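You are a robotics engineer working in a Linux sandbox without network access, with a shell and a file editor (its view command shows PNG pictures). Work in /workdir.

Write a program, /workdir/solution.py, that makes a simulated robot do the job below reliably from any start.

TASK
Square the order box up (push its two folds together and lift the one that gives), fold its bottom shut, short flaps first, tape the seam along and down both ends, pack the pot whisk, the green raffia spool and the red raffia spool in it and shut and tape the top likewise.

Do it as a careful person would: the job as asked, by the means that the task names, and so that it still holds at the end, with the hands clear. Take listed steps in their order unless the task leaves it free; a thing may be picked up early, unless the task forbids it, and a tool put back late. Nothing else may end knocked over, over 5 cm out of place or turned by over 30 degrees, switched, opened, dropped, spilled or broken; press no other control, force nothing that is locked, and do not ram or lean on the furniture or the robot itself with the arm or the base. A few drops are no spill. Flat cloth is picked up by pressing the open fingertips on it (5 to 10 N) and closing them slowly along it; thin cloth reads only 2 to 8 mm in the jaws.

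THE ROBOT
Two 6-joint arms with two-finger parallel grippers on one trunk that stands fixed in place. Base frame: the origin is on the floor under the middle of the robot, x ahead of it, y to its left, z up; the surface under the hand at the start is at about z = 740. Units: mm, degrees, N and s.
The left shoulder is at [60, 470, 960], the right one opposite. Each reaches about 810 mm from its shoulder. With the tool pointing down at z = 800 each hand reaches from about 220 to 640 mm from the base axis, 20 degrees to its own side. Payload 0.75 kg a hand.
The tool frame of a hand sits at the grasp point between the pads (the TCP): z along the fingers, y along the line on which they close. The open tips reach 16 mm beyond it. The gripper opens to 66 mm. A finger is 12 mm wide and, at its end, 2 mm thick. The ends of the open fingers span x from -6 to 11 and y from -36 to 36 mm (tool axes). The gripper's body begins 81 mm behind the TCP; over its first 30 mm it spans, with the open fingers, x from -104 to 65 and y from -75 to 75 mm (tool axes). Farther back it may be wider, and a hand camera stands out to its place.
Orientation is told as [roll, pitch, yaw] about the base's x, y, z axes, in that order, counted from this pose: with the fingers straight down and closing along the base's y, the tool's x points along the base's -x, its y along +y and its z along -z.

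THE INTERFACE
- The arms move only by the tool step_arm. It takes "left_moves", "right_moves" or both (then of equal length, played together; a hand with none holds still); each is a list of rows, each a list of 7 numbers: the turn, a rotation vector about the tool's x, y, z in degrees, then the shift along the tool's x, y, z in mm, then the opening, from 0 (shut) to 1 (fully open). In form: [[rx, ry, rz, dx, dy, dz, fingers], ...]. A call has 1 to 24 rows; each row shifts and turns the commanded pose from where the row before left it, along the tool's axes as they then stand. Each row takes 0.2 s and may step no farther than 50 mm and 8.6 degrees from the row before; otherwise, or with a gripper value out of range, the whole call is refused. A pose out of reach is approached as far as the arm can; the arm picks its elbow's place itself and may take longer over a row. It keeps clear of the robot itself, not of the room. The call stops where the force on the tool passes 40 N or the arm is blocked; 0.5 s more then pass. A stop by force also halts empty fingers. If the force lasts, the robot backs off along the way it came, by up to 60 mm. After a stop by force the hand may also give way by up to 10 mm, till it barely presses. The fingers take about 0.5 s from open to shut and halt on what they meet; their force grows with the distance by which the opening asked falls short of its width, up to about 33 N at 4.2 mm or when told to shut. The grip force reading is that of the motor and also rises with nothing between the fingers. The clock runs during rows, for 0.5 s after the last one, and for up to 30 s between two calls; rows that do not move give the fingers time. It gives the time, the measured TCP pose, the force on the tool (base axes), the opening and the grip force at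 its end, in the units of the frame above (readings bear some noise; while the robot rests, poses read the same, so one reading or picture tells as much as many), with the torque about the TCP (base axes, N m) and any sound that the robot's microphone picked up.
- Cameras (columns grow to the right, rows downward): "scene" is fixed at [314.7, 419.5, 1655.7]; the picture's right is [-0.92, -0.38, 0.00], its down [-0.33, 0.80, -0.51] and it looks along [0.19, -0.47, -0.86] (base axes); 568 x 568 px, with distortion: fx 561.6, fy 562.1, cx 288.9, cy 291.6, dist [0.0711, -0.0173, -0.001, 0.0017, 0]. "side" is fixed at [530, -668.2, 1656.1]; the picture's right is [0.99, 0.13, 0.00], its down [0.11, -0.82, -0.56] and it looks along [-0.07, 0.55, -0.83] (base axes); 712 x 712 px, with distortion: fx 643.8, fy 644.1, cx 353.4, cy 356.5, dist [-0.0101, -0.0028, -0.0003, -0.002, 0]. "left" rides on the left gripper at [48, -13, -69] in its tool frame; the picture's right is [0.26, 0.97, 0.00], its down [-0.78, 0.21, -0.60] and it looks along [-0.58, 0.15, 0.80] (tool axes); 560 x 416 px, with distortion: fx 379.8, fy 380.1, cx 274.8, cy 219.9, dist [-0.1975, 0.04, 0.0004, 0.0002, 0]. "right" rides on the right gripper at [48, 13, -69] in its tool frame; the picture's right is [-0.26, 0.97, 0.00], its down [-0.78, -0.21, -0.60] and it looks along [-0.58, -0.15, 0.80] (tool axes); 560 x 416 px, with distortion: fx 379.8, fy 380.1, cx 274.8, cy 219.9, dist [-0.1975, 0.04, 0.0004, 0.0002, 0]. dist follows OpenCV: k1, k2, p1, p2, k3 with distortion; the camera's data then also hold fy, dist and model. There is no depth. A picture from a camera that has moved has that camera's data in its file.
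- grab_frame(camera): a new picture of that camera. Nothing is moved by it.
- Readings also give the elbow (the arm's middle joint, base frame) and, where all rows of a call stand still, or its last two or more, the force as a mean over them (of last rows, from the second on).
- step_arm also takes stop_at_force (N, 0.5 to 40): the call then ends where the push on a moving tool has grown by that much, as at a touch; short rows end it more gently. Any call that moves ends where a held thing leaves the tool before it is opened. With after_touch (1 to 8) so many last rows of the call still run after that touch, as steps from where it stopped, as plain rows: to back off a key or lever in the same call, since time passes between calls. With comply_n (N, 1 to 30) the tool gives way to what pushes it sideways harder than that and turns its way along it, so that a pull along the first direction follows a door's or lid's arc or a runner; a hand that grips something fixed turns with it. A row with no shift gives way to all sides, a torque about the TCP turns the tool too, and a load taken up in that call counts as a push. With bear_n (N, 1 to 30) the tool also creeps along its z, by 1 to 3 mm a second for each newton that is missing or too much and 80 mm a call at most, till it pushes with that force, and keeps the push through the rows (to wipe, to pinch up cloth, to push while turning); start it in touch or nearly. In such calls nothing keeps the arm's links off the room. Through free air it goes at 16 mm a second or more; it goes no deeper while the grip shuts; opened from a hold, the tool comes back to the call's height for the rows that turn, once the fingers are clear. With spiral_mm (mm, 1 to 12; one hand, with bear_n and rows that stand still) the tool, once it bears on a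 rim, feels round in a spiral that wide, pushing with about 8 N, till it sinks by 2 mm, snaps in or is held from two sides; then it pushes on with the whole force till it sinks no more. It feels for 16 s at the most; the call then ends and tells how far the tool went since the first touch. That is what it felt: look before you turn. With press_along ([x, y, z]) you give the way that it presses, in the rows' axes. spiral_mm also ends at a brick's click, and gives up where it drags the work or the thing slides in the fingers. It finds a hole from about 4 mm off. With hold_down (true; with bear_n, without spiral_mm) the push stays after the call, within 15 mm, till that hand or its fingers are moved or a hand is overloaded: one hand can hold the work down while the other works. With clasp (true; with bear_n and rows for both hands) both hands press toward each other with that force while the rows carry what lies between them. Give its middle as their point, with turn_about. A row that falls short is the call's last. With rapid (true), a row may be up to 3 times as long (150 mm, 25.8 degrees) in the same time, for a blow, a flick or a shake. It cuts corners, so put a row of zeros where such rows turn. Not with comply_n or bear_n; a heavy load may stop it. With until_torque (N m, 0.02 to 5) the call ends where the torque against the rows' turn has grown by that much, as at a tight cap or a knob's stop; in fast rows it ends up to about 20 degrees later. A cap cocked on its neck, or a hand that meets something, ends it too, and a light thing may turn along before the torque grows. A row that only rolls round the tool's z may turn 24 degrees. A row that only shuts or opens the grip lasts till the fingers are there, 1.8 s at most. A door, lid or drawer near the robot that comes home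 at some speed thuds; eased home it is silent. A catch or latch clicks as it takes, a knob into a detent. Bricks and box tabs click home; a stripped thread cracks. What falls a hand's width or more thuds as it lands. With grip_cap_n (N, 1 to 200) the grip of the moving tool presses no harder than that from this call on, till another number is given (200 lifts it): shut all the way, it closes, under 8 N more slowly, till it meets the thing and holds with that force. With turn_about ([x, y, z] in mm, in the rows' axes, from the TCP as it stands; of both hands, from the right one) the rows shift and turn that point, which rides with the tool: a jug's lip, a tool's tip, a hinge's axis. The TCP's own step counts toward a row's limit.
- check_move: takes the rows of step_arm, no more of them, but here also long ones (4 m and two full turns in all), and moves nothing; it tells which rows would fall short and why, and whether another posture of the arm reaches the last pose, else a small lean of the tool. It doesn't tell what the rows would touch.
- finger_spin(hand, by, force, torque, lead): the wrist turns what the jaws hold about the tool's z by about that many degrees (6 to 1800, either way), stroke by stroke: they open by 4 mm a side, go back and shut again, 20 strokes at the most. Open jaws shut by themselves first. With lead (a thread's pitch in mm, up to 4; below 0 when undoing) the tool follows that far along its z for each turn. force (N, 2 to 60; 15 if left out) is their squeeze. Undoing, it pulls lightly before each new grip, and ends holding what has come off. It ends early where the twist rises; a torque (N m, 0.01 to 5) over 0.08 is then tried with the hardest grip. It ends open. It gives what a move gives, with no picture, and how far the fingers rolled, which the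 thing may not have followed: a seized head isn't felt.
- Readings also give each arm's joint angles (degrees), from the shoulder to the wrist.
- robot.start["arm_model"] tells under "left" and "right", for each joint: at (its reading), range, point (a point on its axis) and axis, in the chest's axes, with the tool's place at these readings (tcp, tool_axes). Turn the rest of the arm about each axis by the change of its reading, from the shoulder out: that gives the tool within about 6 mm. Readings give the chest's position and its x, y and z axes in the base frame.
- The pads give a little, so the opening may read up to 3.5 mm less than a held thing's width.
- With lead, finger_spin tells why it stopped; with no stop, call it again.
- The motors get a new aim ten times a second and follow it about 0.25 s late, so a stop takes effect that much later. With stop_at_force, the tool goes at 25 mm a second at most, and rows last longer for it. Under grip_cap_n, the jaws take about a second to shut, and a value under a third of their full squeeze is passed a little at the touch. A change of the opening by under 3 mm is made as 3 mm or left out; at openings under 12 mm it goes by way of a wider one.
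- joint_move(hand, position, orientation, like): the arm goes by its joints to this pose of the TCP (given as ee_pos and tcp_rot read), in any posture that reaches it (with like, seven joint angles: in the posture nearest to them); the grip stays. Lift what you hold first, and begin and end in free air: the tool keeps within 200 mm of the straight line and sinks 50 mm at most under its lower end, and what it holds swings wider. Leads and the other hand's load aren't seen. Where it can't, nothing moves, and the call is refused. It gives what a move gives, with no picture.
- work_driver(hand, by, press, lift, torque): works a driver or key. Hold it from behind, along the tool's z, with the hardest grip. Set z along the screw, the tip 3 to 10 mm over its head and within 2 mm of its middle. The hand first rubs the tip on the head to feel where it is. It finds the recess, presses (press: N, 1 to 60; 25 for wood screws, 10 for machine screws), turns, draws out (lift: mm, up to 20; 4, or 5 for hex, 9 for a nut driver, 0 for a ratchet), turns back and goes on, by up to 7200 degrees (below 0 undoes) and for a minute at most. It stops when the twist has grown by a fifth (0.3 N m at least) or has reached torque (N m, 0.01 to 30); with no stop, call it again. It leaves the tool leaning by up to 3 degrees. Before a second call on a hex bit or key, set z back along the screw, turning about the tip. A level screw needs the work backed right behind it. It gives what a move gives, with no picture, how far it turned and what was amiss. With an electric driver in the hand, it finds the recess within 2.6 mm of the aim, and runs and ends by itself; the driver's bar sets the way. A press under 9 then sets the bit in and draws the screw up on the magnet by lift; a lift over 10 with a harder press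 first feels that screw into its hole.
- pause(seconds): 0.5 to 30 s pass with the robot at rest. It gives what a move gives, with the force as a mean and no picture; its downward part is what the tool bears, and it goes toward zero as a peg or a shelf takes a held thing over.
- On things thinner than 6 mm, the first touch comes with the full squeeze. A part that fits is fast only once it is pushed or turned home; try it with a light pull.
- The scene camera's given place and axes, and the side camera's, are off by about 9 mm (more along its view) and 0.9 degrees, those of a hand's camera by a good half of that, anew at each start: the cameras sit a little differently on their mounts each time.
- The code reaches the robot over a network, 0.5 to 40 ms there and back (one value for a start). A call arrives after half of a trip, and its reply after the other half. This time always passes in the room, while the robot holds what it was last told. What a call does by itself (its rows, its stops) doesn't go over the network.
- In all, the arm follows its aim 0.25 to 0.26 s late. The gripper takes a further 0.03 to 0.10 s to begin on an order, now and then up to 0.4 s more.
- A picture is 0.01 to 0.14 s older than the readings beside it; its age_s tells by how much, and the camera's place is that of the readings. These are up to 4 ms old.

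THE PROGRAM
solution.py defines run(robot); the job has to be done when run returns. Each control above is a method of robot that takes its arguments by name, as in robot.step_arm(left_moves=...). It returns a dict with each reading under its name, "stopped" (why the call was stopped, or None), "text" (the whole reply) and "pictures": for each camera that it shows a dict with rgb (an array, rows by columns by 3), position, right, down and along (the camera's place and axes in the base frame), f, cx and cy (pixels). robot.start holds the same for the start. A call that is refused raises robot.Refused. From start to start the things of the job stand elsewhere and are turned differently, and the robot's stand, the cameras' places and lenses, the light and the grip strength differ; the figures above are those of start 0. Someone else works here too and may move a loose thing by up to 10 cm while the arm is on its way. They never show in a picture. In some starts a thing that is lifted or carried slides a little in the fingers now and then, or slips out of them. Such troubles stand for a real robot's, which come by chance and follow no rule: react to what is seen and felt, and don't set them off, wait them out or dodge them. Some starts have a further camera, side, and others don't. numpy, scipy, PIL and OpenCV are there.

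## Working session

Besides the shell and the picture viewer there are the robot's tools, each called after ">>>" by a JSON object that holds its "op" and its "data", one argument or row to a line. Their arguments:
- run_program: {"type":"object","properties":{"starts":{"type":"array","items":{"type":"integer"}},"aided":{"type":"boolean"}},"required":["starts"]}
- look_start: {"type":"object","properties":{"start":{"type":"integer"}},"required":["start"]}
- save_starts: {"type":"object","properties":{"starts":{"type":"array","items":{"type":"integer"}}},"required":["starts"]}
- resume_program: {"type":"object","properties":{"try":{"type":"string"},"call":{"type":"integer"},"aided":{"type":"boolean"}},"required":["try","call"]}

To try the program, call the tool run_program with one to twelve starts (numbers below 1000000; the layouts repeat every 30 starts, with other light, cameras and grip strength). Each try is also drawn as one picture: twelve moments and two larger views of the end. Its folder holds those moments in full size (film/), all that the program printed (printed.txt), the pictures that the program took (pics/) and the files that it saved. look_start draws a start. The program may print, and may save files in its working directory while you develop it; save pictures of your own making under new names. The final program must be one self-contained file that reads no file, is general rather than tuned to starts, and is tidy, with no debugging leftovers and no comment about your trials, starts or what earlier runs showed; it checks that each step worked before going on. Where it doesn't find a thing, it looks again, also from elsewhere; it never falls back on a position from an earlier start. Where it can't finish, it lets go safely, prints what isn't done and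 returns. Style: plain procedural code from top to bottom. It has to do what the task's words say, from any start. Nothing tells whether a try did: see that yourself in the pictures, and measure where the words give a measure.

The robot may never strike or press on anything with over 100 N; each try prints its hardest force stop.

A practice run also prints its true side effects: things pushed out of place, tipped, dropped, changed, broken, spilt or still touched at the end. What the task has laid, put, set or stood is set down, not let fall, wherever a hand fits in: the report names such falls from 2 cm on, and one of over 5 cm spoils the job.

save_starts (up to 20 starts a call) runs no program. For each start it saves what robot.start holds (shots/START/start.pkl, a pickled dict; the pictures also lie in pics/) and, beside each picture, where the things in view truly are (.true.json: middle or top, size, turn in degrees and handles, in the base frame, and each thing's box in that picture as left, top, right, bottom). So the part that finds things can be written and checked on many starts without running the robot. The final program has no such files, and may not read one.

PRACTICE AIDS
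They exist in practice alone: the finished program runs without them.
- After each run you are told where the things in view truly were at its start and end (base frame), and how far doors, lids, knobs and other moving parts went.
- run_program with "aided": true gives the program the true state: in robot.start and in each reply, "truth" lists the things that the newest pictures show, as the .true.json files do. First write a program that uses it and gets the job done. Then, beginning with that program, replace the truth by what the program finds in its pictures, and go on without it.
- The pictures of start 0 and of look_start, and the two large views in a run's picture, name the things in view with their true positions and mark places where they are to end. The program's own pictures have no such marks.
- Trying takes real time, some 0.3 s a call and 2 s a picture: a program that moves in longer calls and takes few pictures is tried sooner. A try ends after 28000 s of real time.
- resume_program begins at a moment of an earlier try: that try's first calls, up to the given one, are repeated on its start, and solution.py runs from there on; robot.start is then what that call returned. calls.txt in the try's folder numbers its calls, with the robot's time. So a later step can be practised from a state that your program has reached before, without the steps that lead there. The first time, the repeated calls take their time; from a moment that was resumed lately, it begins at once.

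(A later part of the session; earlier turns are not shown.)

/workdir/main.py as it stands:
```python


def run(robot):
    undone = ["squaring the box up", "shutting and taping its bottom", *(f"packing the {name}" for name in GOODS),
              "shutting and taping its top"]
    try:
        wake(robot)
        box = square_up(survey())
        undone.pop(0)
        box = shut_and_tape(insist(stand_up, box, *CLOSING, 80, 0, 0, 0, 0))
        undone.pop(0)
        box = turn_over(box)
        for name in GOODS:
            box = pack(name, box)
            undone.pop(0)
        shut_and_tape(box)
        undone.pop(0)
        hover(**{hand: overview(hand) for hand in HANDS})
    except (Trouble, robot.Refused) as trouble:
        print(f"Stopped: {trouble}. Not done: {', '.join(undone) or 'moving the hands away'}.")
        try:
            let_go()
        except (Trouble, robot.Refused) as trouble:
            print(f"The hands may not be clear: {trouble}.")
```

```bash
cd /workdir; ls; wc -l core.py see.py steps.py main.py dev.py; cat core.py
```

```text
L
V
Y
Z
__pycache__
c1.py
c10.py
c11.py
c12.py
c13.py
c14.py
c15.py
c16.py
c17.py
c18.py
c19.py
c2.py
c3.py
c4.py
c5.py
c6.py
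c7.py
c8.py
c9.py
cal.pkl
calY.pkl
caldata.pkl
core.py
dat.py
dev.py
e1.py
e2.py
fake.py
lib0.py
lib1.py
lib2.py
main.py
mk
o1.txt
off.py
old
pics
runs
s_flaps.py
s_long.py
s_short.py
see.py
shapes.py
sheet.py
shots
solution.py
start0
steps.py
t1.py
t2.py
t3.py
t4.py
t5.py
t6.py
t7.py
truths.py
v
  336 core.py
  355 see.py
  630 steps.py
   24 main.py
  144 dev.py
 1489 total
"""Squares up the order box, shuts and tapes its bottom, packs it, and shuts and tapes its top.

Units are mm, degrees and N. Places are in the robot's base frame.
"""
import re

import cv2
import numpy as np
from scipy import ndimage
from scipy.optimize import least_squares
from scipy.spatial.transform import Rotation

HANDS = ("left", "right")
X, Y, Z = np.eye(3)
ZERO = np.zeros(3)
TABLE, ALOFT = 740.0, 1065.0

# The arms: six joints each, from the shoulder to the wrist.
SHOULDER = {"left": np.array([60.0, 470, 960]), "right": np.array([60.0, -470, 960])}
MIRROR = {"left": -1, "right": 1}
LOWEST = np.array([-173, -102, 4, -173, -103, -173])
HIGHEST = np.array([173, 69, 176, 173, 124, 173])
STIFFNESS = np.array([1.2, 5.5, 5.0, 1.2, 1.7, 1.2])  # N m per degree
FASTEST = np.array([9, 7, 7, 14, 12, 14])  # degrees a row
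WRIST, REACH = 199.7, 588
TIP = np.array([4, 0, 15.5])
DOWN = np.diag([-1.0, 1, -1])

arm = {}    # per hand: the pose last commanded and what it was meant to achieve
state = {}  # the robot, its latest reply and what is known of the things
# How far each camera is shifted and turned on its mount, and how far each joint lies from its reading.
errors = {"left": np.zeros(12), "right": np.zeros(12), "scene": np.zeros(6)}


class Trouble(Exception):
    """A step could not be done."""


# ---------------------------------------------------------------- geometry

def vec(*parts):
    return np.array(parts, float)


def unit(v):
    return np.asarray(v, float) / np.linalg.norm(v)


def sin(degrees):
    return np.sin(np.radians(degrees))


def cos(degrees):
    return np.cos(np.radians(degrees))


def wrap(degrees, period=360):
    return (degrees + period / 2) % period - period / 2


def heading(degrees):
    return vec(cos(degrees), sin(degrees), 0)


def bearing(v):
    return np.degrees(np.arctan2(v[1], v[0]))


def spin(v):
    """The rotation matrix of a rotation vector."""
    return cv2.Rodrigues(np.radians(v))[0]


def rotvec(R):
    return Rotation.from_matrix(R).as_rotvec(degrees=True)


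def axes(z, x):
    """Axes with this z, and with x as near to the given one as can be."""
    z = unit(z)
    x = unit(x - z * (x @ z))
    return np.column_stack([x, np.cross(z, x), z])


def leaning(toward, degrees, x=None):
    """A tool that points down with its wrist leaning that way; its camera is on the side x."""
    return axes(-Z * cos(degrees) - toward * sin(degrees), toward if x is None else x)


def forward(hand, q):
    """The tool's place and axes at these joint angles."""
    side = MIRROR[hand]
    R = spin(Z * side * q[0]) @ spin(Y * q[1])
    p = SHOULDER[hand] + R @ vec(60, 0, 300)
    R = R @ spin(Y * q[2])
    p = p + R[:, 2] * 300
    R = R @ spin(Z * side * q[3]) @ spin(Y * q[4]) @ spin(Z * side * q[5])
    return p + R[:, 2] * WRIST, R


def stretch(hand, p, R):
    """The distance from the shoulder to the wrist; the arm is straight at 606."""
    return np.linalg.norm(p - R[:, 2] * WRIST - SHOULDER[hand])


def eased(hand, point, R, at):
    """The pose with the tool's point `at` at `point`, leaning toward the shoulder if the reach needs that."""
    wrist, shoulder = -R @ (at + Z * WRIST), SHOULDER[hand] - point
    near, far = np.linalg.norm(wrist), np.linalg.norm(shoulder)
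    if far > near + REACH:
        raise Trouble(f"{np.round(point)} is out of the {hand} hand's reach")
    if np.linalg.norm(wrist - shoulder) > REACH:
        angle = np.arccos(wrist @ shoulder / (near * far)) - np.arccos((near ** 2 + far ** 2 - REACH ** 2) / (2 * near * far))
        R = spin(unit(np.cross(wrist, shoulder)) * np.degrees(angle)) @ R
    return point - R @ at, R


def inverse(hand, p, R, near=None):
    """The joint angles for a pose, in the posture nearest to the given one or else with the wrist bent down."""
    w = p - R[:, 2] * WRIST - SHOULDER[hand]
    far, upper, side = np.linalg.norm(w), np.hypot(60, 300), MIRROR[hand]
    far = min(far, 604)
    slope = np.degrees(np.arctan2(np.hypot(w[0], w[1]), w[2]))
    lift = slope - np.degrees(np.arccos((upper ** 2 + far ** 2 - 9e4) / (2 * upper * far))) - 11.31
    fore = slope + np.degrees(np.arccos((9e4 + far ** 2 - upper ** 2) / (600 * far)))
    M = (spin(Z * bearing(w)) @ spin(Y * fore)).T @ R
    roll, twist = bearing(M[:, 2]), bearing((-M[2, 0], M[2, 1]))
    bend = np.degrees(np.arccos(np.clip(M[2, 2], -1, 1)))
    both = [vec(side * bearing(w), lift, fore - lift, side * wrap(roll + flip), bend * cos(flip),
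                side * wrap(twist + flip)) for flip in (0, 180)]
    if near is None:
        return both[int(abs(both[0][3]) > 140)]
    return min(both, key=lambda q: np.abs(q - near)[3:].sum())


def jacobian(hand, q):
    p, R = forward(hand, q)
    moved = [forward(hand, q + step) for step in np.eye(6) * 0.01]
    return np.array([np.r_[(p2 - p) / 1000, np.radians(rotvec(R2 @ R.T))] for p2, R2 in moved]).T / np.radians(0.01)


# ---------------------------------------------------------------- moving soft arms

def call(control, **arguments):
    reply = getattr(state["robot"], control)(**arguments)
    if "time_s" in reply:
        state["reply"] = reply
    state["heard"] += [line[6:].strip() for line in reply["text"].splitlines() if line.startswith("heard:")]
    return reply


def reading(hand):
    """The tool's place and axes, and the joint angles, as the motors tell them."""
    reply = state["reply"]
    p, R = vec(*reply[hand + "_ee_pos"]), Rotation.from_euler("xyz", reply[hand + "_tcp_rot"], True).as_matrix() @ DOWN
    return p, R, inverse(hand, p, R, np.delete(reply[hand + "_joint angles"], 2))


def joints(hand):
    return reading(hand)[2] + errors[hand][6:]


def pose(hand):
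    return forward(hand, joints(hand))


def fingertip(hand, at=TIP):
    p, R = pose(hand)
    return p + R @ at


def gap(hand):
    return state["reply"][hand + "_grip_width"]


def aim(point, R, push=ZERO, at=TIP, grip=None, loads=()):
    """A waypoint: the tool's point `at` is at `point` and pushes with `push`, while it also bears `loads`."""
    wrench = sum(np.r_[force, np.cross(R @ where / 1000, force)] for force, where in ((push, at), *loads))
    return {"point": point, "R": R, "at": at, "wrench": wrench, "grip": grip}


def aimed(hand, shift=ZERO, grip=None):
    """A waypoint, without any push, where the hand is now meant to be or that far from there."""
    p, R = forward(hand, arm[hand]["q"])
    return aim(p + R @ TIP + shift, R, grip=grip)


def above(way, height=ALOFT):
    """The waypoint without its push, and raised to that height."""
    return {**way, "point": vec(*way["point"][:2], max(height, way["point"][2])), "wrench": np.zeros(6)}


def forget(hand):
    """Takes the measured pose for the commanded one, as the robot does after a stop."""
    arm[hand].update(sent=reading(hand)[:2], q=joints(hand), wrench=np.zeros(6), slip=np.zeros(6))


def command(hand, q, wrench, slip):
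    """The pose to ask for, so that the joints reach q against their friction and a load."""
    p, R = forward(hand, q)
    out = np.hypot(*(p - R[:, 2] * WRIST - SHOULDER[hand])[:2]) / 1000
    lead = vec(0.08, 0.3 + 0.62 * out, 0.43, 0.18, 0.23, 0.16) * slip + vec(0, 0.35 - 1.3 * out, 0, 0, 0, 0)
    return forward(hand, q - errors[hand][6:] + lead + arm[hand]["trim"] + jacobian(hand, q).T @ wrench / STIFFNESS)


def leg(hand, start, ahead, count):
    """That many rows from one state of an arm straight to the first of the waypoints ahead."""
    goal = ahead[0]
    (p, R), at = forward(hand, start["q"]), goal["at"]
    p_end, R_end = eased(hand, goal["point"], goal["R"], at)
    swing, turn = inverse(hand, p_end, R_end) - start["q"], rotvec(R.T @ R_end)
    rows = [start]
    for part in np.arange(1, count + 1) / count:
        last, rough = rows[-1], start["q"] + swing * part
        turned = forward(hand, rough)[1] if np.abs(swing[3:]).max() > 80 else R @ spin(turn * part)
        q = inverse(hand, *eased(hand, (p + R @ at) * (1 - part) + goal["point"] * part, turned, at), rough)
        q = np.clip(q, LOWEST + errors[hand][6:], HIGHEST + errors[hand][6:])
        wrench = start["wrench"] + (goal["wrench"] - start["wrench"]) * part
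        slip = np.clip(last["slip"] + (q - last["q"]) * 4, -1, 1)
        grip = last["grip"] if goal["grip"] is None else goal["grip"]
        rows.append({"q": q, "wrench": wrench, "slip": slip, "grip": grip, "ahead": ahead,
                     "sent": command(hand, q, wrench, slip)})
    return rows[1:]


def steps(start, rows):
    """The rows as step_arm takes them."""
    out = []
    for before, row in zip([start] + rows, rows):
        (p, R), (p2, R2) = before["sent"], row["sent"]
        out.append([float(value) for value in (*rotvec(R.T @ R2), *(R.T @ (p2 - p)), row["grip"])])
    return out


def play(plan, **options):
    """Sends planned rows. Returns the row in which the robot stopped, if it did."""
    for first in range(0, len(next(iter(plan.values()))), 24):
        part = {hand: rows[first:first + 24] for hand, rows in plan.items()}
        reply = call("step_arm", **{hand + "_moves": steps(arm[hand], rows) for hand, rows in part.items()}, **options)
        stop = re.search(r"stopped in row (\d+)", reply["text"])
        done = min(max(int(stop[1]), 1), 24) if stop else 24
        for hand, rows in part.items():
            arm[hand].update(rows[:done][-1])
        if reply["stopped"]:
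            for hand in HANDS:
                forget(hand)
            if "left the tool" in reply["text"]:
                raise Trouble("a held thing has slipped out of the fingers")
            return {hand: rows[:done][-1] for hand, rows in part.items()}
    return None


def route(ways, step, turn):
    """The rows that take the hands through their waypoints together."""
    plan = {hand: [arm[hand]] for hand in ways}
    for index in range(max(map(len, ways.values()))):
        count = 2
        for _ in range(8):
            legs = {hand: leg(hand, plan[hand][-1], way[min(index, len(way) - 1):], count) for hand, way in ways.items()}
            rows = np.array([steps(plan[hand][-1], legs[hand]) for hand in ways])
            turns, shifts = np.linalg.norm(rows[..., :3], axis=2), np.linalg.norm(rows[..., 3:6], axis=2)
            bends = np.abs(np.diff([[row["q"] for row in plan[hand][-1:] + legs[hand]] for hand in ways], axis=1))
            excess = max(turns.max() / 8.4, shifts.max() / 48, turns[:, -1].max() / turn, shifts[:, -1].max() / step,
                         (bends.max(axis=(0, 1)) / FASTEST).max())
            if excess <= 1:
                break
            count = min(int(count * excess) + 1, 120)
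        else:
            raise Trouble("no smooth way for the arm")
        for hand in ways:
            plan[hand] += legs[hand]
    return {hand: rows[1:] for hand, rows in plan.items()}


def move(step=30, turn=7, **ways):
    """Takes one hand or both through their waypoints, `step` mm and `turn` degrees a row at most.

    A stop relaxes both arms, so both then go on to their waypoints, more slowly."""
    ways = {hand: way if isinstance(way, list) else [way] for hand, way in ways.items()}
    for pace in (1, 0.5, 0.3):
        stopped = play(route(ways, step * pace, turn * pace))
        if not stopped:
            return
        ways = {hand: stopped.get(hand, arm[hand])["ahead"] for hand in HANDS}
    raise Trouble("an arm is blocked")


def both(pairs, **options):
    move(left=[pair[0] for pair in pairs], right=[pair[1] for pair in pairs], **options)


def rise(*hands):
    """Lifts the hands straight up, clear of everything."""
    move(**{hand: above(aimed(hand)) for hand in hands})


def hover(height=ALOFT, **ways):
    """Takes hands up and over to above their waypoints."""
    move(**{hand: [above(aimed(hand), height), above(way, height)] for hand, way in ways.items()})


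def fingers(grip_cap_n=None, **openings):
    """Sets the opening of one hand or both, in mm, and waits for the fingers."""
    play({hand: [{**arm[hand], "grip": min(width / 66, 1.0)}] for hand, width in openings.items()},
         **({"grip_cap_n": grip_cap_n} if grip_cap_n else {}))


def settle(*hands):
    """In free air, trims the command till the hands are read where they are meant to be."""
    for _ in range(3):
        plan = {}
        for hand in hands:
            own = arm[hand]
            miss = own["q"] - joints(hand)
            if np.linalg.norm(forward(hand, own["q"])[0] - pose(hand)[0]) > 2 and np.abs(miss).max() < 4:
                own["trim"] = np.clip(own["trim"] + np.clip(miss, -1.2, 1.2), -2.5, 2.5)
                slip = np.clip(own["slip"] + miss * 4, -1, 1)
                plan[hand] = [{"slip": slip, "grip": own["grip"], "sent": command(hand, own["q"], own["wrench"], slip)}]
        if not plan:
            return
        play(plan)


def wake(robot):
    """Gives each arm a known command, a little above where it stands."""
    state.update(robot=robot, reply=robot.start, heard=[], table={}, places={}, home=None, taped=False, turned=False)
    for hand in HANDS:
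        p, R, _ = reading(hand)
        p = p + Z * 25
        call("joint_move", hand=hand, position=p.tolist(), like=state["reply"][hand + "_joint angles"],
             orientation=Rotation.from_matrix(R @ DOWN).as_euler("xyz", True).tolist())
        arm[hand] = {"grip": 1.0, "trim": np.zeros(6)}
        forget(hand)
        arm[hand].update(sent=(p, R), ahead=[aimed(hand)])
```

```bash
cd /workdir; cat steps.py
```

```text
# ---------------------------------------------------------------- taking and setting down loose things

def footprint(name, place):
    """Points along the middle of a good, which is about 25 mm wide on each side of them."""
    length = 100 if name == "pot whisk" else 0
    return place[:2] + np.outer(np.linspace(-length, length, 9), heading(place[-1])[:2])


def room(name, points):
    """How far these points are from the middles of the other goods on the table."""
    others = [footprint(other, state["places"][other]) for other in GOODS if other != name and other in state["places"]]
    return min([np.linalg.norm(points[:, None] - other, axis=2).min() for other in others], default=1e3)


def grasp(name, place, high=0):
    """A waypoint for the open hand on a thing at this place, or that far above."""
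    point, back = vec(*place[:2], TABLE + high), bearing(SHOULDER["left"][:2] - place[:2])
    if name == "tape gun":
        return raised_handle(place, 0, high)
    if len(place) == 3:
        return aim(point + Z * 17, leaning(Y, 9, heading(back + wrap(place[2] - back, 180))))

    def crowding(twist):
        return abs(twist) / 10 - min(room(name, place + np.outer((-45, 45), heading(back + twist + 90)[:2])), 50)
    return aim(point + Z * 34, leaning(heading(back + min(range(-90, 91, 15), key=crowding)), 10))


def reach_for(name):
    """Puts the open fingers round a thing. Looks again on the way, as it may have been moved."""
    hand, places = handler(name), state["places"]
    for _ in range(4):
        if name not in places and seek(name):
            break
        way = grasp(name, places[name], 125)
        peer = {**way, "point": way["point"] + way["R"][:, 0] * (50 if len(places[name]) == 2 else 110 if name in GOODS else 150), "grip": 1}
        hover(**{hand: peer})
        for stage in range(2):
            move(**{hand: grasp(name, places[name], 55) if stage else peer})
            score, place = best([look(hand)], THINGS[name][0], [places[name]], (4, 4, 2) if stage else (12, 12, 6))
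            if score < 0.4:
                del places[name]
                break
            if not stage:
                places[name] = place
        else:
            settle(hand)
            move(**{hand: grasp(name, places[name])}, step=14)
            return
    raise Trouble(f"the {name} is not to be found")


def holding(hand):
    return arm[hand]["grip"] == 0 and gap(hand) > 12


def pick(name, grip_cap_n=200):
    """Grips a thing. Returns the place where it lies."""
    hand = handler(name)
    reach_for(name)
    place = state["places"].pop(name)
    fingers(grip_cap_n, **{hand: 0})
    if not holding(hand):
        raise Trouble(f"the fingers have missed the {name}")
    arm[hand]["picked"] = aimed(hand)
    return place


def let_go():
    """Sets down what the hands hold, and lifts them clear."""
    for hand in HANDS:
        if 1 < gap(hand) <= 12:
            fingers(**{hand: 66})
    move(**{hand: above(aimed(hand), 1200 if hand == "right" and holding(hand) else ALOFT) for hand in HANDS})
    if holding("right"):
        return_gun()
    if holding("left"):
        hover(left=arm["left"]["picked"])
        move(left=arm["left"]["picked"], step=12)
        fingers(left=66)
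    rise(*HANDS)


def tried(action, *arguments):
    """Does an action, or lets go if that goes wrong. Tells which."""
    try:
        action(*arguments)
        return True
    except Trouble as trouble:
        print(f"{action.__name__}: {trouble}")
        let_go()
        return False


def carry(name, goal):
    """Moves a good to another place on the table, no higher than it has to."""
    start, held = pick(name), aimed("left")
    swing = wrap(goal[2] - start[2], 180) if name == "pot whisk" else 0
    path = [footprint(name, np.r_[start[:2] + (goal[:2] - start[:2]) * part, start[-1] + swing * part])
            for part in np.linspace(0, 1, 12)]
    lift = Z * (16 if room(name, np.vstack(path)) > 62 else 72)
    end = aim(vec(*goal[:2], held["point"][2] + 2), spin(Z * swing) @ held["R"])
    move(left=[aimed("left", lift), {**end, "point": end["point"] + lift}], step=20)
    settle("left")
    move(left=end, step=10)
    fingers(left=66)
    move(left=aimed("left", Z * 70), step=15)


def clear_goods(limit):
    """Sets the goods aside beyond this y: the whisk in one row, and the spools in its way in the next."""
    places = state["places"]
    for _ in range(10):
        missing = seek(*GOODS)
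        if missing:
            raise Trouble(f"the {missing[0]} is not to be found")
        inside = {name: limit + 25 - footprint(name, places[name])[:, 1].min() for name in GOODS}
        spools = [name for name in GOODS[1:] if inside[name] > (-72 if inside["pot whisk"] > 0 else min(limit - 165, 0))]
        if spools:
            name = min(spools, key=inside.get)
            spots = [vec(x, limit + y) for x in range(335, 590, 10) for y in (118, 138)]
            spot = min(spots, key=lambda spot: np.linalg.norm(spot - places[name][:2]) / 20 - min(room(name, spot[None]), 90))
            tried(carry, name, spot)
        elif inside["pot whisk"] > 0:
            tried(carry, "pot whisk", vec(455, limit + 38, 0))
        else:
            return
    raise Trouble("the goods can't be set aside")


# ---------------------------------------------------------------- squaring the box up

FLAT = 7  # a box with a smaller corner angle counts as flat


def slide(box, goal):
    """Slides the flat box under the fingertips; under the right hand's alone while the left can't reach it."""
    near = np.linalg.norm(box[:2] - heading(box[2])[:2] * 185 - SHOULDER["left"][:2]) < 625
    spots = {"left": -185, "right": 110} if near else {"right": 0}

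    def press(place, high, force):
        points = {hand: vec(*place[:2], TABLE + 10 + high) + heading(place[2]) * along for hand, along in spots.items()}
        return {hand: aim(point, leaning(heading(bearing(SHOULDER[hand] - point)), 4), -Z * force, grip=0)
                for hand, point in points.items()}
    goal = goal if near else np.r_[goal[:2], box[2]]
    hover(**press(box, 0, 0))
    move(**press(box, 25, 0))
    move(**press(box, 0, 7), step=8)
    move(**press(goal, 0, 7), step=12)
    move(**press(goal, 60, 0))


def make_room(box):
    """Brings the flat box where both hands reach its folds, with the goods and the tape gun out of their way."""
    if seek("tape gun"):
        raise Trouble("the tape gun is not to be found")
    gun = np.vstack([points for _, points in lying_gun(*state["places"]["tape gun"])])
    goal = vec(425, max(box[1], -180), -93, 0)
    while True:
        along, across, _ = ((gun - vec(*goal[:2], 0)) @ spin(Z * goal[2])).T
        if along[abs(across) < 70].min(initial=1e3) > 290 and along[abs(across) < 160].min(initial=1e3) > 250:
            break
        goal[1] += 5
    clear_goods(max(goal[1] + 290, 135))
    for attempt in range(4):
        box = find_box(box)
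        if np.all(np.abs(box - goal)[:3] < (13, 15, 3.5)) or attempt == 3:
            return box
        tried(slide, box[:3], goal[:3])
        box = goal


def push_folds(box, height, force):
    """Pushes the folds together on their hinge lines and, if the right one gives, lifts it well past square."""
    u, v, flat = heading(box[2]), heading(box[2] + 90), box[3] < FLAT
    left, right = (vec(*box[:2], TABLE) + side * u * (153 + 75 * cos(box[3])) - v * 10 for side in (-1, 1))
    brace, lifter, edge = leaning(-u, 17, -u), leaning(u, 15, -v), TIP - Y * 33
    right[2] += 0 if flat else 150 * sin(box[3])
    hover(left=aim(left, brace, grip=0), right=aim(right, lifter, at=edge, grip=1))
    move(left=aim(left + Z * 15, brace), right=aim(right + Z * 15, lifter, at=edge))
    settle(*HANDS)
    move(left=aim(left - Z * 4, brace, -Z * 2), right=aim(right - Z * 4, lifter, -Z * 5 * flat, at=edge), step=6)
    left[2], level = fingertip("left")[2], fingertip("right", edge)[2] + height
    for _ in range(10 * flat):
        miss = level - fingertip("right", edge)[2]
        if abs(miss) < 0.6:
            break
        right[2] += miss * 0.5
        move(right=aim(right, lifter, at=edge), step=6)
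    radius = (right - SHOULDER["right"]) * (X + Y)
    swing = spin(Z * np.degrees(30 / (np.cross(radius, Z) @ u)))  # the first joint alone turns, so the height stays
    right += swing @ radius - radius
    pushes = (0, 5, 13) if flat else (0, 2, 4)
    move(left=[aim(left, brace, u * push * 0.8 - Z * (2 + push / 3)) for push in pushes],
         right=[aim(right, swing @ lifter, -u * push, at=edge) for push in pushes], step=7)
    left, right = fingertip("left"), fingertip("right", edge)
    span, hinge = np.linalg.norm(right - left), right - (u * 150 + Z * 5 if flat else (u * cos(box[3]) + Z * sin(box[3])) * 150)

    def folds(angle, inward, down, climb=0, out=0):
        wall = u * cos(angle) + Z * sin(angle)
        return (aim(left + wall * climb, leaning(-u, 17 + climb / 3, -u), u * inward * 0.8 - Z * (0 if climb else 6)),
                aim(hinge + wall * 150 + Z * out, lifter, -u * inward - Z * down, at=edge))
    if flat:
        if span < 405:
            return
        both([folds(8, 13, -1), folds(8, force, 0), folds(10, force, 0)], step=5)
        call("pause", seconds=1)
        both([folds(20, force - 3, 2), folds(34, 13, 2)], step=7)
        shortened = span - np.linalg.norm(fingertip("right", edge) - fingertip("left"))
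        if shortened < 9:
            both([folds(4, 10, 0), folds(2, 0, 0)], step=10)
            move(left=aimed("left", Z * 10 - u * 12), right=aimed("right", u * 12))
        if not 9 <= shortened < 45:
            return
    stages = ((34, 12, 2), (42, 11, 2, 28), (52, 10, 3, 48), (66, 8, 4, 54), (80, 6, 7, 54), (93, 4, 10, 54))
    both([folds(*stage) for stage in stages if stage[0] > box[3]], step=8)
    move(left=[aimed("left", Z * 5 - u * 20), aimed("left", Z * 170 - u * 70)])
    move(right=[folds(*stage)[1] for stage in ((103, 2, 10), (115, 1, 8), (130, 0, 7), (137, 0, 7))], step=8)
    call("pause", seconds=6)
    move(right=[folds(angle, 0, 0, out=out)[1] for angle, out in ((125, 8), (105, 14), (90, 25), (90, 70))], step=12)


def square_up(box):
    """The fold gives only to a push near its hinge line, so each new try is at another height."""
    for height, force in ((8.5, 18), (7.2, 22), (9.8, 22), (8.2, 24), (6, 24), (9, 24), (11, 24)):
        box = make_room(box) if box[3] < FLAT else box
        tried(push_folds, box, height, force)
        fold = box[:2] - heading(box[2])[:2] * (75 * cos(box[3]) - 15)
        box = find_box(*[(*(fold + heading(box[2])[:2] * 75 * cos(corner)), box[2], corner) for corner in (90, 65, 40, 18, 2)])
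        if box[3] > 82:
            return box
    raise Trouble("the folds do not give")


# ---------------------------------------------------------------- standing the box and shutting its upper end

CLOSING, TIPPING, PACKING = vec(385, -150, -48.5), vec(400, -140, -88), vec(350, -65, -88)  # the box's x, y and yaw
SLACK = vec(18, 18, 7, 5.5, 22, 22, 22, 22)


def insist(action, box, *wanted, free=HANDS):
    """Does an action on the box till it is seen to have changed as wanted."""
    wanted, alike = vec(*wanted), len(wanted) == len(box)
    changed = np.flatnonzero(wanted != box) if alike else np.arange(0)
    halfway = [np.where(np.arange(8) == flap, box, wanted) for flap in changed if flap > 3]
    for _ in range(4):
        tried(action, box)
        box = find_box(wanted, box, *halfway, free=free)
        if len(box) == len(wanted) and np.all(abs(box - wanted)[changed] < SLACK[changed]):
            return box
    raise Trouble(f"{action.__name__} has not worked")


def opening(box):
    """The middle between the upper hinges of the standing box, and the ways along and across it."""
    return vec(*box[:2], TABLE + (125.5 if state["turned"] else 197)), heading(box[2]), heading(box[2] + 90)


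def stand_up(box):
    """Takes the lying box by its upper near flap and stands it on its far end."""
    goal = PACKING if state["turned"] else CLOSING

    def hold(crease, u, lean, grip=None):
        return aim(crease + spin(u * lean) @ Z * 32, spin(u * lean) @ leaning(u, 0), Z * 1.5 * (grip is None), grip=grip)
    u, v = heading(box[2]), heading(box[2] + 90)
    middle, u_end, v_end = opening(goal)
    crease = vec(*box[:2], TABLE + 5 + 150 * sin(box[3])) - v * 61 + u * 75 * cos(box[3])
    top, end = vec(375, goal[1] - 25, middle[2] + 75), middle + v_end * 77
    start = hold(crease - Z * 14 - v * 70, u, 65, grip=1)
    hover(left=overview("left"), right=start)
    move(right=start)
    settle("right")
    move(right=[hold(crease - Z * 14, u, 65, grip=1), hold(crease, u, 65, grip=1)], step=12)
    fingers(right=0)
    if gap("right") < 1:
        raise Trouble("the fingers have missed the flap")
    move(right=[hold(crease + (top - crease) * vec(0.3, 0.3, 0.6), u, 45), hold(top, unit(u + u_end), 22),
                hold(top, u_end, 3), hold(end + Z * 22, u_end, 3)], step=20)
    move(right=hold(end + Z * 2, u_end, 3), step=10)
    fingers(right=66)


def seat(box):
    """Pinches both short flaps of the standing box, trues its corners and sets it where it is to be shut."""
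    def pinch(place, corner, high, grip=None):
        middle, u, _ = opening(place)
        across = heading(place[2] + corner)
        out = np.cross(across, Z)
        return [aim(middle + side * u * 139 + (Z * cos(14) + side * out * sin(14)) * 24 + Z * high,
                    leaning(side * out, 14, -across), grip=grip) for side in (-1, 1)]
    start = pinch(box, box[3], 0, 1)
    hover(left=start[0], right=start[1])
    both([pinch(box, box[3], 75)])
    settle(*HANDS)
    both([start], step=15)
    fingers(left=0, right=0)
    both([pinch(box, box[3], 4), pinch(CLOSING, 90 if state["turned"] else 100, 4), pinch(CLOSING, 91, 0)], step=10, turn=4)
    fingers(left=66, right=66)


def fold_shorts(box):
    """Folds both short flaps in at once, so far beyond level that they spring back no higher."""
    middle, u, v = opening(box)

    def tips(inward, high, lean, push=ZERO[:2]):
        return [aim(middle + side * u * (137 - inward) + v * 10 + Z * (high - 4), spin(-u * 6) @ leaning(side * u, lean, -v),
                    -side * u * push[0] - Z * push[1], grip=0) for side in (-1, 1)]

    def arc(angle, radius, push, lean):
        way = vec(cos(angle), sin(angle))
        return tips(radius * way[1] - 3 * way[0], radius * way[0] + 3 * way[1], lean, push * way)
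    start = tips(-40, 56, 20)
    hover(left=start[0], right=start[1])
    both([start], step=20)
    settle(*HANDS)
    both([arc(*stage) for stage in ((0, 56, 2, 18), (25, 56, 5, 16), (50, 56, 4, 16), (75, 54, 4, 16), (100, 50, 4, 14),
                                    (125, 46, 5, 10), (145, 43, 6, 5), (160, 42, 9, 0))], step=10)
    call("pause", seconds=5)
    both([tips(40, -20, 10), tips(40, 30, 15), tips(0, 100, 25)], step=15)


def fold_longs(box):
    """Folds both long flaps in; the left hand's open fingers stay on them, one on each."""
    middle, u, v = opening(box)
    holder, helper = leaning(heading(box[2] + 150), 33), leaning(unit(u * 0.4 - v), 46, -u)

    def touch(angle, out):
        return 75 - 58 * sin(angle) + 3 * cos(angle) + out, 58 * cos(angle) + 3 * sin(angle)

    def far(angle, push, out=0):
        across, high = touch(angle, out) if angle < 55 else (29, 46 * cos(angle) / sin(angle) + 4)
        return aim(middle - u * 45 + v * across + Z * high, holder, -push * (v * cos(angle) * (angle < 65) + Z * sin(angle)),
                   TIP + Y * 33, 1)

    def near(angle, push, out=0):
        across, high = touch(angle, out)
        return aim(middle - u * 38 - v * across + Z * high, helper, push * (v * cos(angle) - Z * sin(angle)), grip=0)
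    first = [(-60, -60, 0), (-35, -35, 2), (-15, -15, 4), (0, 3, 6)] if state["turned"] else [(0, 0, 3)]
    start = far(first[0][0], 0, 22), near(first[0][0], 0, 30)
    hover(left=start[0], right=start[1])
    both([start], step=20)
    settle(*HANDS)
    both([(far(a, push), near(b, push)) for a, b, push in
          (*first, (15, 25, 8), (35, 50, 9), (48, 66, 9), (60, 75, 9), (70, 78, 9))], step=8)
    move(right=[near(60, 0, 20), above(near(60, 0, 90))])
    move(left=far(90, 18), step=6)


# ---------------------------------------------------------------- taping

ROLLER, PINCH, GUN_MIDDLE = vec(142, -52, 0), vec(-57, -17, 0), vec(20, -8, 0)  # in the gun's axes
GRASP, SWING = vec(0, 0, -8), 50


def raised_handle(place, dip, high=0):
    """A waypoint for the hand on the gun's handle, with the gun tipped that far about its nose."""
    a = heading(place[2])
    nose = vec(*place[:2], TABLE + high) + spin(Z * place[2]) @ vec(153, PINCH[1], 0)
    point = nose + spin(np.cross(Z, a) * dip) @ (a * (PINCH[0] - 153) + Z * 29)
    skew = wrap(180 + bearing(nose + a * (PINCH[0] - 153) - SHOULDER["right"]) - place[2])
    return aim(point, spin(Z * (skew - np.clip(skew, -166, 166))) @ leaning(a, 0), Z * 2.5 * (dip > 0), GRASP)


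def gun_at(point, u, pitch, push=ZERO):
    """A waypoint for the right hand with the gun's roller at this point and the gun upright along u."""
    swing, length = state["hold"]
    R = spin(Y * -swing) @ np.diag([1.0, -1, -1])
    roller, weight = (GRASP + R @ (part - PINCH + X * length) for part in (ROLLER, GUN_MIDDLE))
    upright = spin(Z * bearing(u)) @ spin(Y * (pitch - 2 * cos(pitch))) @ spin(X * 90)
    return aim(point, upright @ R.T, push, roller, loads=[(Z * 4.5, weight)])


def gun_way(place):
    """Waypoints for the gun from just above its place to the side of the box, the hand turning round on the way."""
    lifted = {**raised_handle(place, SWING, 40), "wrench": aim(ZERO, DOWN, Z * 4.5, GRASP)["wrench"]}
    clear = {**lifted, "point": vec(420, -500, 1020)}
    return [lifted, clear, {**clear, "R": DOWN}]


def take_gun():
    """Takes the tape gun by its handle. In a light grip it swings nose down, along the fingers."""
    place = pick("tape gun", grip_cap_n=17)
    state.update(hold=vec(0, 5), home=place if state["home"] is None else state["home"])
    move(right=[raised_handle(place, dip) for dip in (10, 25, 40, SWING + 5)], step=15)
    fingers(right=0, grip_cap_n=200)
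    state["hold"][0] = SWING
    move(right=gun_way(place))


def return_gun():
    """Sets the gun's nose down where it lay, and lowers its handle in a light grip."""
    place, swing = state["home"], state["hold"][0]
    move(right=gun_way(place)[::-1])
    move(right=raised_handle(place, swing - 4), step=10)
    fingers(right=0, grip_cap_n=17)
    move(right=[raised_handle(place, swing * part) for part in (0.7, 0.4, 0.15, 0)], step=12)
    fingers(right=66, grip_cap_n=200)
    move(right=raised_handle(place, 0, 80), step=15)


def put_gun_back():
    """Returns the tape gun and sees that it lies as it did, wherever it has got to."""
    for _ in range(4):
        if holding("right"):
            tried(return_gun)
        if state["home"] is None or seek("tape gun"):
            break
        off = state["places"]["tape gun"] - state["home"]
        if np.linalg.norm(off[:2]) < 24 and abs(wrap(off[2])) < 14:
            state["home"] = None
        else:
            tried(take_gun)
    if state["home"] is not None:
        raise Trouble("the tape gun is not back in its place")


def sampled(view, picture, origin, down, right):
    """A picture's values at the points origin + down[row] + right[column]."""
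    eye, R = standpoint(view)
    seen = (origin + down[:, None] + right - eye) @ R @ view["lens"].T
    return cv2.remap(np.float32(picture), np.float32(seen[..., :2] / seen[..., 2:]), None, cv2.INTER_LINEAR)


def seam_offset(view, box):
    """How far to the side the seam, a thin dark line, would pass the roller. 0 if tape hides it."""
    middle, u, v = opening(box)
    along = np.arange(-10, 120, 4)
    top = sampled(view, view["light"], middle + Z * 3, np.outer(along, u), np.outer(np.arange(-30, 31), v))
    groove = np.clip(np.minimum(top[:, :-10], top[:, 10:]) - top[:, 5:-5], 0, 0.15)
    lines = [(start, slope) for start in range(-16, 17) for slope in np.linspace(-0.07, 0.07, 15)]
    votes = [groove[range(len(along)), np.int32(25.5 + start + slope * along)].mean() for start, slope in lines]
    return lines[np.argmax(votes)] @ vec(1, 200) if max(votes) > 0.06 else 0


def roller_offset(before, after, box):
    """How far the roller is beside the seam and above the flaps, as the left hand sees it from along the seam."""
    middle, u, v = opening(box)
    across, high = np.arange(-130, 70), np.arange(-30, 130)
    change = np.clip(np.abs(after["shades"] - before["shades"]).sum(axis=2), 0.2, 0.5)
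    nose = np.zeros((48, 80), np.float32)
    nose[12:, 14:66] = 1
    scores = cv2.matchTemplate(sampled(after, change, middle + u * 200, np.outer(high, Z), np.outer(across, v)),
                               nose, cv2.TM_CCOEFF_NORMED)
    _, score, _, (column, row) = cv2.minMaxLoc(scores)
    if score < 0.5:
        raise Trouble("the gun's roller is not to be seen")
    return across[column + 39] - seam_offset(before, box), high[row + 12] + 9


def tape(box):
    """Runs one strip of tape up the right wall, along the seam and down the left wall, and tears it off."""
    middle, u, v = opening(box)

    def roll(along, high, pitch, inward=0, down=0, aside=0):
        return gun_at(middle + u * along + v * aside + Z * (high + 2.5), u, pitch, -u * inward - Z * down)

    def touch(way, normal):
        """Presses the roller on; returns how much sooner than meant it has met the card."""
        move(right=way, step=6)
        return np.clip((fingertip("right", way["at"]) - way["point"]) @ normal, -12, 12)
    empty = look("left")
    move(right=roll(260, 40, 100, aside=-80))
    for _ in range(3):
        move(right=roll(200, 30, 100, aside=-25))
        settle("right")
        aside, high = vec(25, 0) + roller_offset(empty, look("left"), box)
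        state["hold"] += vec(aside / 3.5, np.clip(30 - high, -8, 8))
        if abs(aside) < 5:
            break
    move(right=[roll(195, 0, 125), roll(185, -30, 150), roll(172, -52, 152)], step=15)
    settle("right")
    wall = 153 + touch(roll(153, -52, 152, 6), u)
    move(right=[roll(wall, -48, 152, 6.5, -2), roll(wall, 14, 152, 6.5, -2), roll(wall + 6, 30, 150)], step=6)
    move(right=[roll(150, 36, 125), roll(136, 28, 97)], step=12)
    top = 12 + touch(roll(134, 12, 97, 0, 7), Z)
    for along in (80, 25, -45, -100, -140):
        top += touch(roll(along, top, 95, 0, 11, 3), Z) * 0.7
        if along == 25:
            side, spot = leaning(unit(v - u * 0.6), 45), middle - u * 30 + v * 58 + Z * 3
            move(left=[aimed("left", Z * 30), aim(spot + Z * 35, side, grip=0), aim(spot, side), aim(spot, side, -Z * 16)], step=12)
    move(right=[roll(-152, top + 12, 85, aside=3), roll(-172, 22, 55, aside=5), roll(-172, -16, 18, aside=7)], step=12)
    settle("right")
    wall = -153 - touch(roll(-153, -16, 18, -6, 0, 7), -u)
    move(right=[roll(wall, high, pitch, -6.5, 2, 7) for high, pitch in ((-20, 18), (-40, 20), (-57, 22))], step=6)
    move(right=[roll(-180, -45, 30), roll(-205, -10, 55), roll(-205, 80, 85)], step=10)
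    rise("left")
    move(right=[roll(-150, 80, 90, aside=-150), roll(150, 50, 95, aside=-200)])


def tape_shades(view, box, side):
    """How much yellower than the card the strip is, from the middle of the top to low on one end wall."""
    middle, u, v = opening(box)
    path = [u * side * along + Z * 2 for along in range(0, 128, 9)] + [u * side * 141 - Z * depth for depth in range(14, 52, 9)]
    yellow = np.ma.array(view["shades"][..., 1], mask=view["colours"] == DARK).filled(np.nan)
    strip, card = (sampled(view, yellow, middle, np.array(path), np.outer(across, v))
                   for across in (np.r_[-14:15:4], np.r_[-60:-35:6, 36:61:6]))
    return (np.ma.median(np.ma.masked_invalid(strip), axis=1) - np.ma.median(np.ma.masked_invalid(card), axis=1)).filled(np.nan)


def taped(box):
    """Looks at the box from both ends. True if the strip has no gap."""
    middle, u, v = opening(box)
    ways = {hand: gaze(hand, middle + side * u * 250 - v * 30 + Z * 110, middle + side * u * 125 + Z * 15)
            for hand, side in zip(HANDS, (-1, 1))}
    hover(**ways)
    move(**ways)
    shades = np.concatenate([tape_shades(look(hand), box, side) for hand, side in zip(HANDS, (-1, 1))])
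    return np.nanmin(shades) > 0.2


def shut_and_tape(box):
    box = insist(seat, box, *CLOSING, 90, *box[4:])
    box = insist(fold_shorts, box, *box[:4], 90, 90, *box[6:])
    longs = box[6:]
    for _ in range(4):
        box = insist(fold_longs, np.r_[box[:6], longs], *box[:6], 90, 90, free=["right"])
        laid = tried(take_gun) and tried(tape, box)
        put_gun_back()
        box = find_box(box, (*box[:6], 30, 30))
        if laid and taped(box):
            return box
    raise Trouble("the tape does not stick")


# ---------------------------------------------------------------- turning the box over and packing it

def clasp(place, across, high, roll, push, out=0, leans=(85, 85), grip=0):
    """Waypoints for both hands' fingertips on the end walls. They hold only when nearly square to the walls."""
    u, v = heading(place[2]), heading(place[2] + 90)
    return [aim(vec(*place[:2], TABLE + high) + v * across + side * u * (141 + out),
                leaning(side * u, lean) @ spin(Z * side * roll), -side * u * push, grip=grip) for side, lean in zip((-1, 1), leans)]


def shove(box):
    """Takes the standing box between the open fingertips and turns it on the table."""
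    def between(place, push, out=0, lean=83):
        return clasp(place, 0, 135, 0, push, out + 2, (32, lean), 1)
    start = between(box, 0, 25, 45)
    hover(left=start[0], right=start[1])
    both([start, between(box, 0, 18)], step=20)
    both([between(box, 0), between(box, 9)], step=7)
    both([between(TIPPING, *stage) for stage in ((9,), (0,), (0, 25), (0, 30, 45))], step=12, turn=4)


def tip_over(box):
    """Clasps the end walls and lays the box down with its open end toward the robot.

    The fingertips are level with its centre of weight, so it hangs as it is to lie even if it turns between them."""
    goal = TIPPING + X * 50
    start = clasp(box, -50, 170, 0, 0, 30, (45, 45))
    hover(left=start[0], right=start[1])
    both([start, clasp(box, -50, 126, 0, 0, 18)], step=20)
    settle(*HANDS)
    both([clasp(box, -50, 126, 0, 0, 2), clasp(box, -50, 126, 0, 12)], step=6)
    both([clasp(box, -40, 175, 15, 12), clasp(box, -10, 205, 45, 12), clasp(goal, -10, 200, 90, 12),
          clasp(goal, -10, 155, 90, 12)], step=12, turn=6)
    both([clasp(goal, -10, 126, 90, 12), clasp(goal, -10, 126, 90, 0), clasp(goal, -10, 130, 90, 0, 25)], step=6)
    both([clasp(goal, -10, 220, 45, 0, 50, (50, 50))])


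def spread(box):
    """Folds both long flaps outward at once, so far that they stay out of the hand's way."""
    middle, u, v = opening(box)

    def arc(angle, push, off=3):
        across, high = 73 + 55 * sin(angle) - off * cos(angle), 55 * cos(angle) + off * sin(angle)
        return [aim(middle + side * v * across + Z * high, leaning(side * u, 35),
                    push * (side * v * cos(angle) - Z * sin(angle)), grip=0) for side in (-1, 1)]
    start = arc(0, 0, 25)
    hover(left=start[0], right=start[1])
    both([start], step=15)
    both([arc(angle, push) for angle, push in ((0, 1), (25, 4), (50, 6), (75, 6), (95, 6))], step=8)
    call("pause", seconds=2)
    both([arc(75, 3), arc(50, 1), arc(20, 0, 15)], step=10)


def way_in(name, box, low):
    """Waypoints down into the box. The whisk goes in with its left end first, beside the middle; the spools stand next to it."""
    middle, u, v = opening(box)
    floor = vec(*middle[:2], 0)
    if name == "pot whisk":
        return [aim(floor + u * along - v * across + Z * high, spin(-u * 5) @ leaning(-u, lean)) for along, across, high, lean in
                ((15, 0, 1015, 20), (15, 0, 955, 20), (-10, 0, 935, 18), (-10, 5, 880, 12), (0, 12, 840, 9), (0, 12, low, 8))]
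    along = -50 if name == GOODS[1] else 22
    return [aim(floor + u * along + v * across + Z * high, leaning(-v, 10)) for across, high in
            ((25, 1015), (30, 890), (39, 835), (36, low))]


def put_in(name, box):
    """Takes a good from the table and sets it down in the box."""
    pick(name)
    ways = way_in(name, box, max(aimed("left")["point"][2] + 12, TABLE + 37))
    move(left=[above(aimed("left"), 1015), ways[0]], step=20)
    settle("left")
    move(left=ways[1:], step=10)
    if not holding("left"):
        raise Trouble(f"the {name} has slipped out of the fingers")
    fingers(left=min(gap("left") + 10, 66))
    move(left=[aimed("left", Z * 60), above(aimed("left"), 1000)], step=15)


def inside(name, box):
    """Looks into the box for the good's colour, where no other good should have it."""
    middle, u, v = opening(box)
    way = gaze("left", middle + Z * 270 - v * 20, middle - Z * 100)
    hover(left=way)
    view = look("left")
    along = np.arange(-135, 136) if name == "pot whisk" else np.arange(-95, 70)
    floor = sampled(view, view["colours"] == THINGS[name][1], middle - Z * 85, np.outer(along, u), np.outer(np.arange(-70, 71), v))
    return floor.sum() > 150


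def pack(name, box):
    for _ in range(4):
        box = find_box(box, free=["right"])
        move(right=overview("right"))
        if tried(put_in, name, box) or (seek(name) and inside(name, box)):
            return box
    raise Trouble(f"the {name} can't be packed")


def turn_over(box):
    """Stands the box on its taped bottom, with its long flaps spread."""
    state["taped"] = True
    box = insist(shove, box, *TIPPING, *box[3:])
    box = insist(tip_over, box, *TIPPING + X * 50, 90)
    state["turned"] = True
    box = insist(stand_up, box, *PACKING, 90, 0, 0, 0, 0)
    return insist(spread, box, *box[:6], -48, -48)
```

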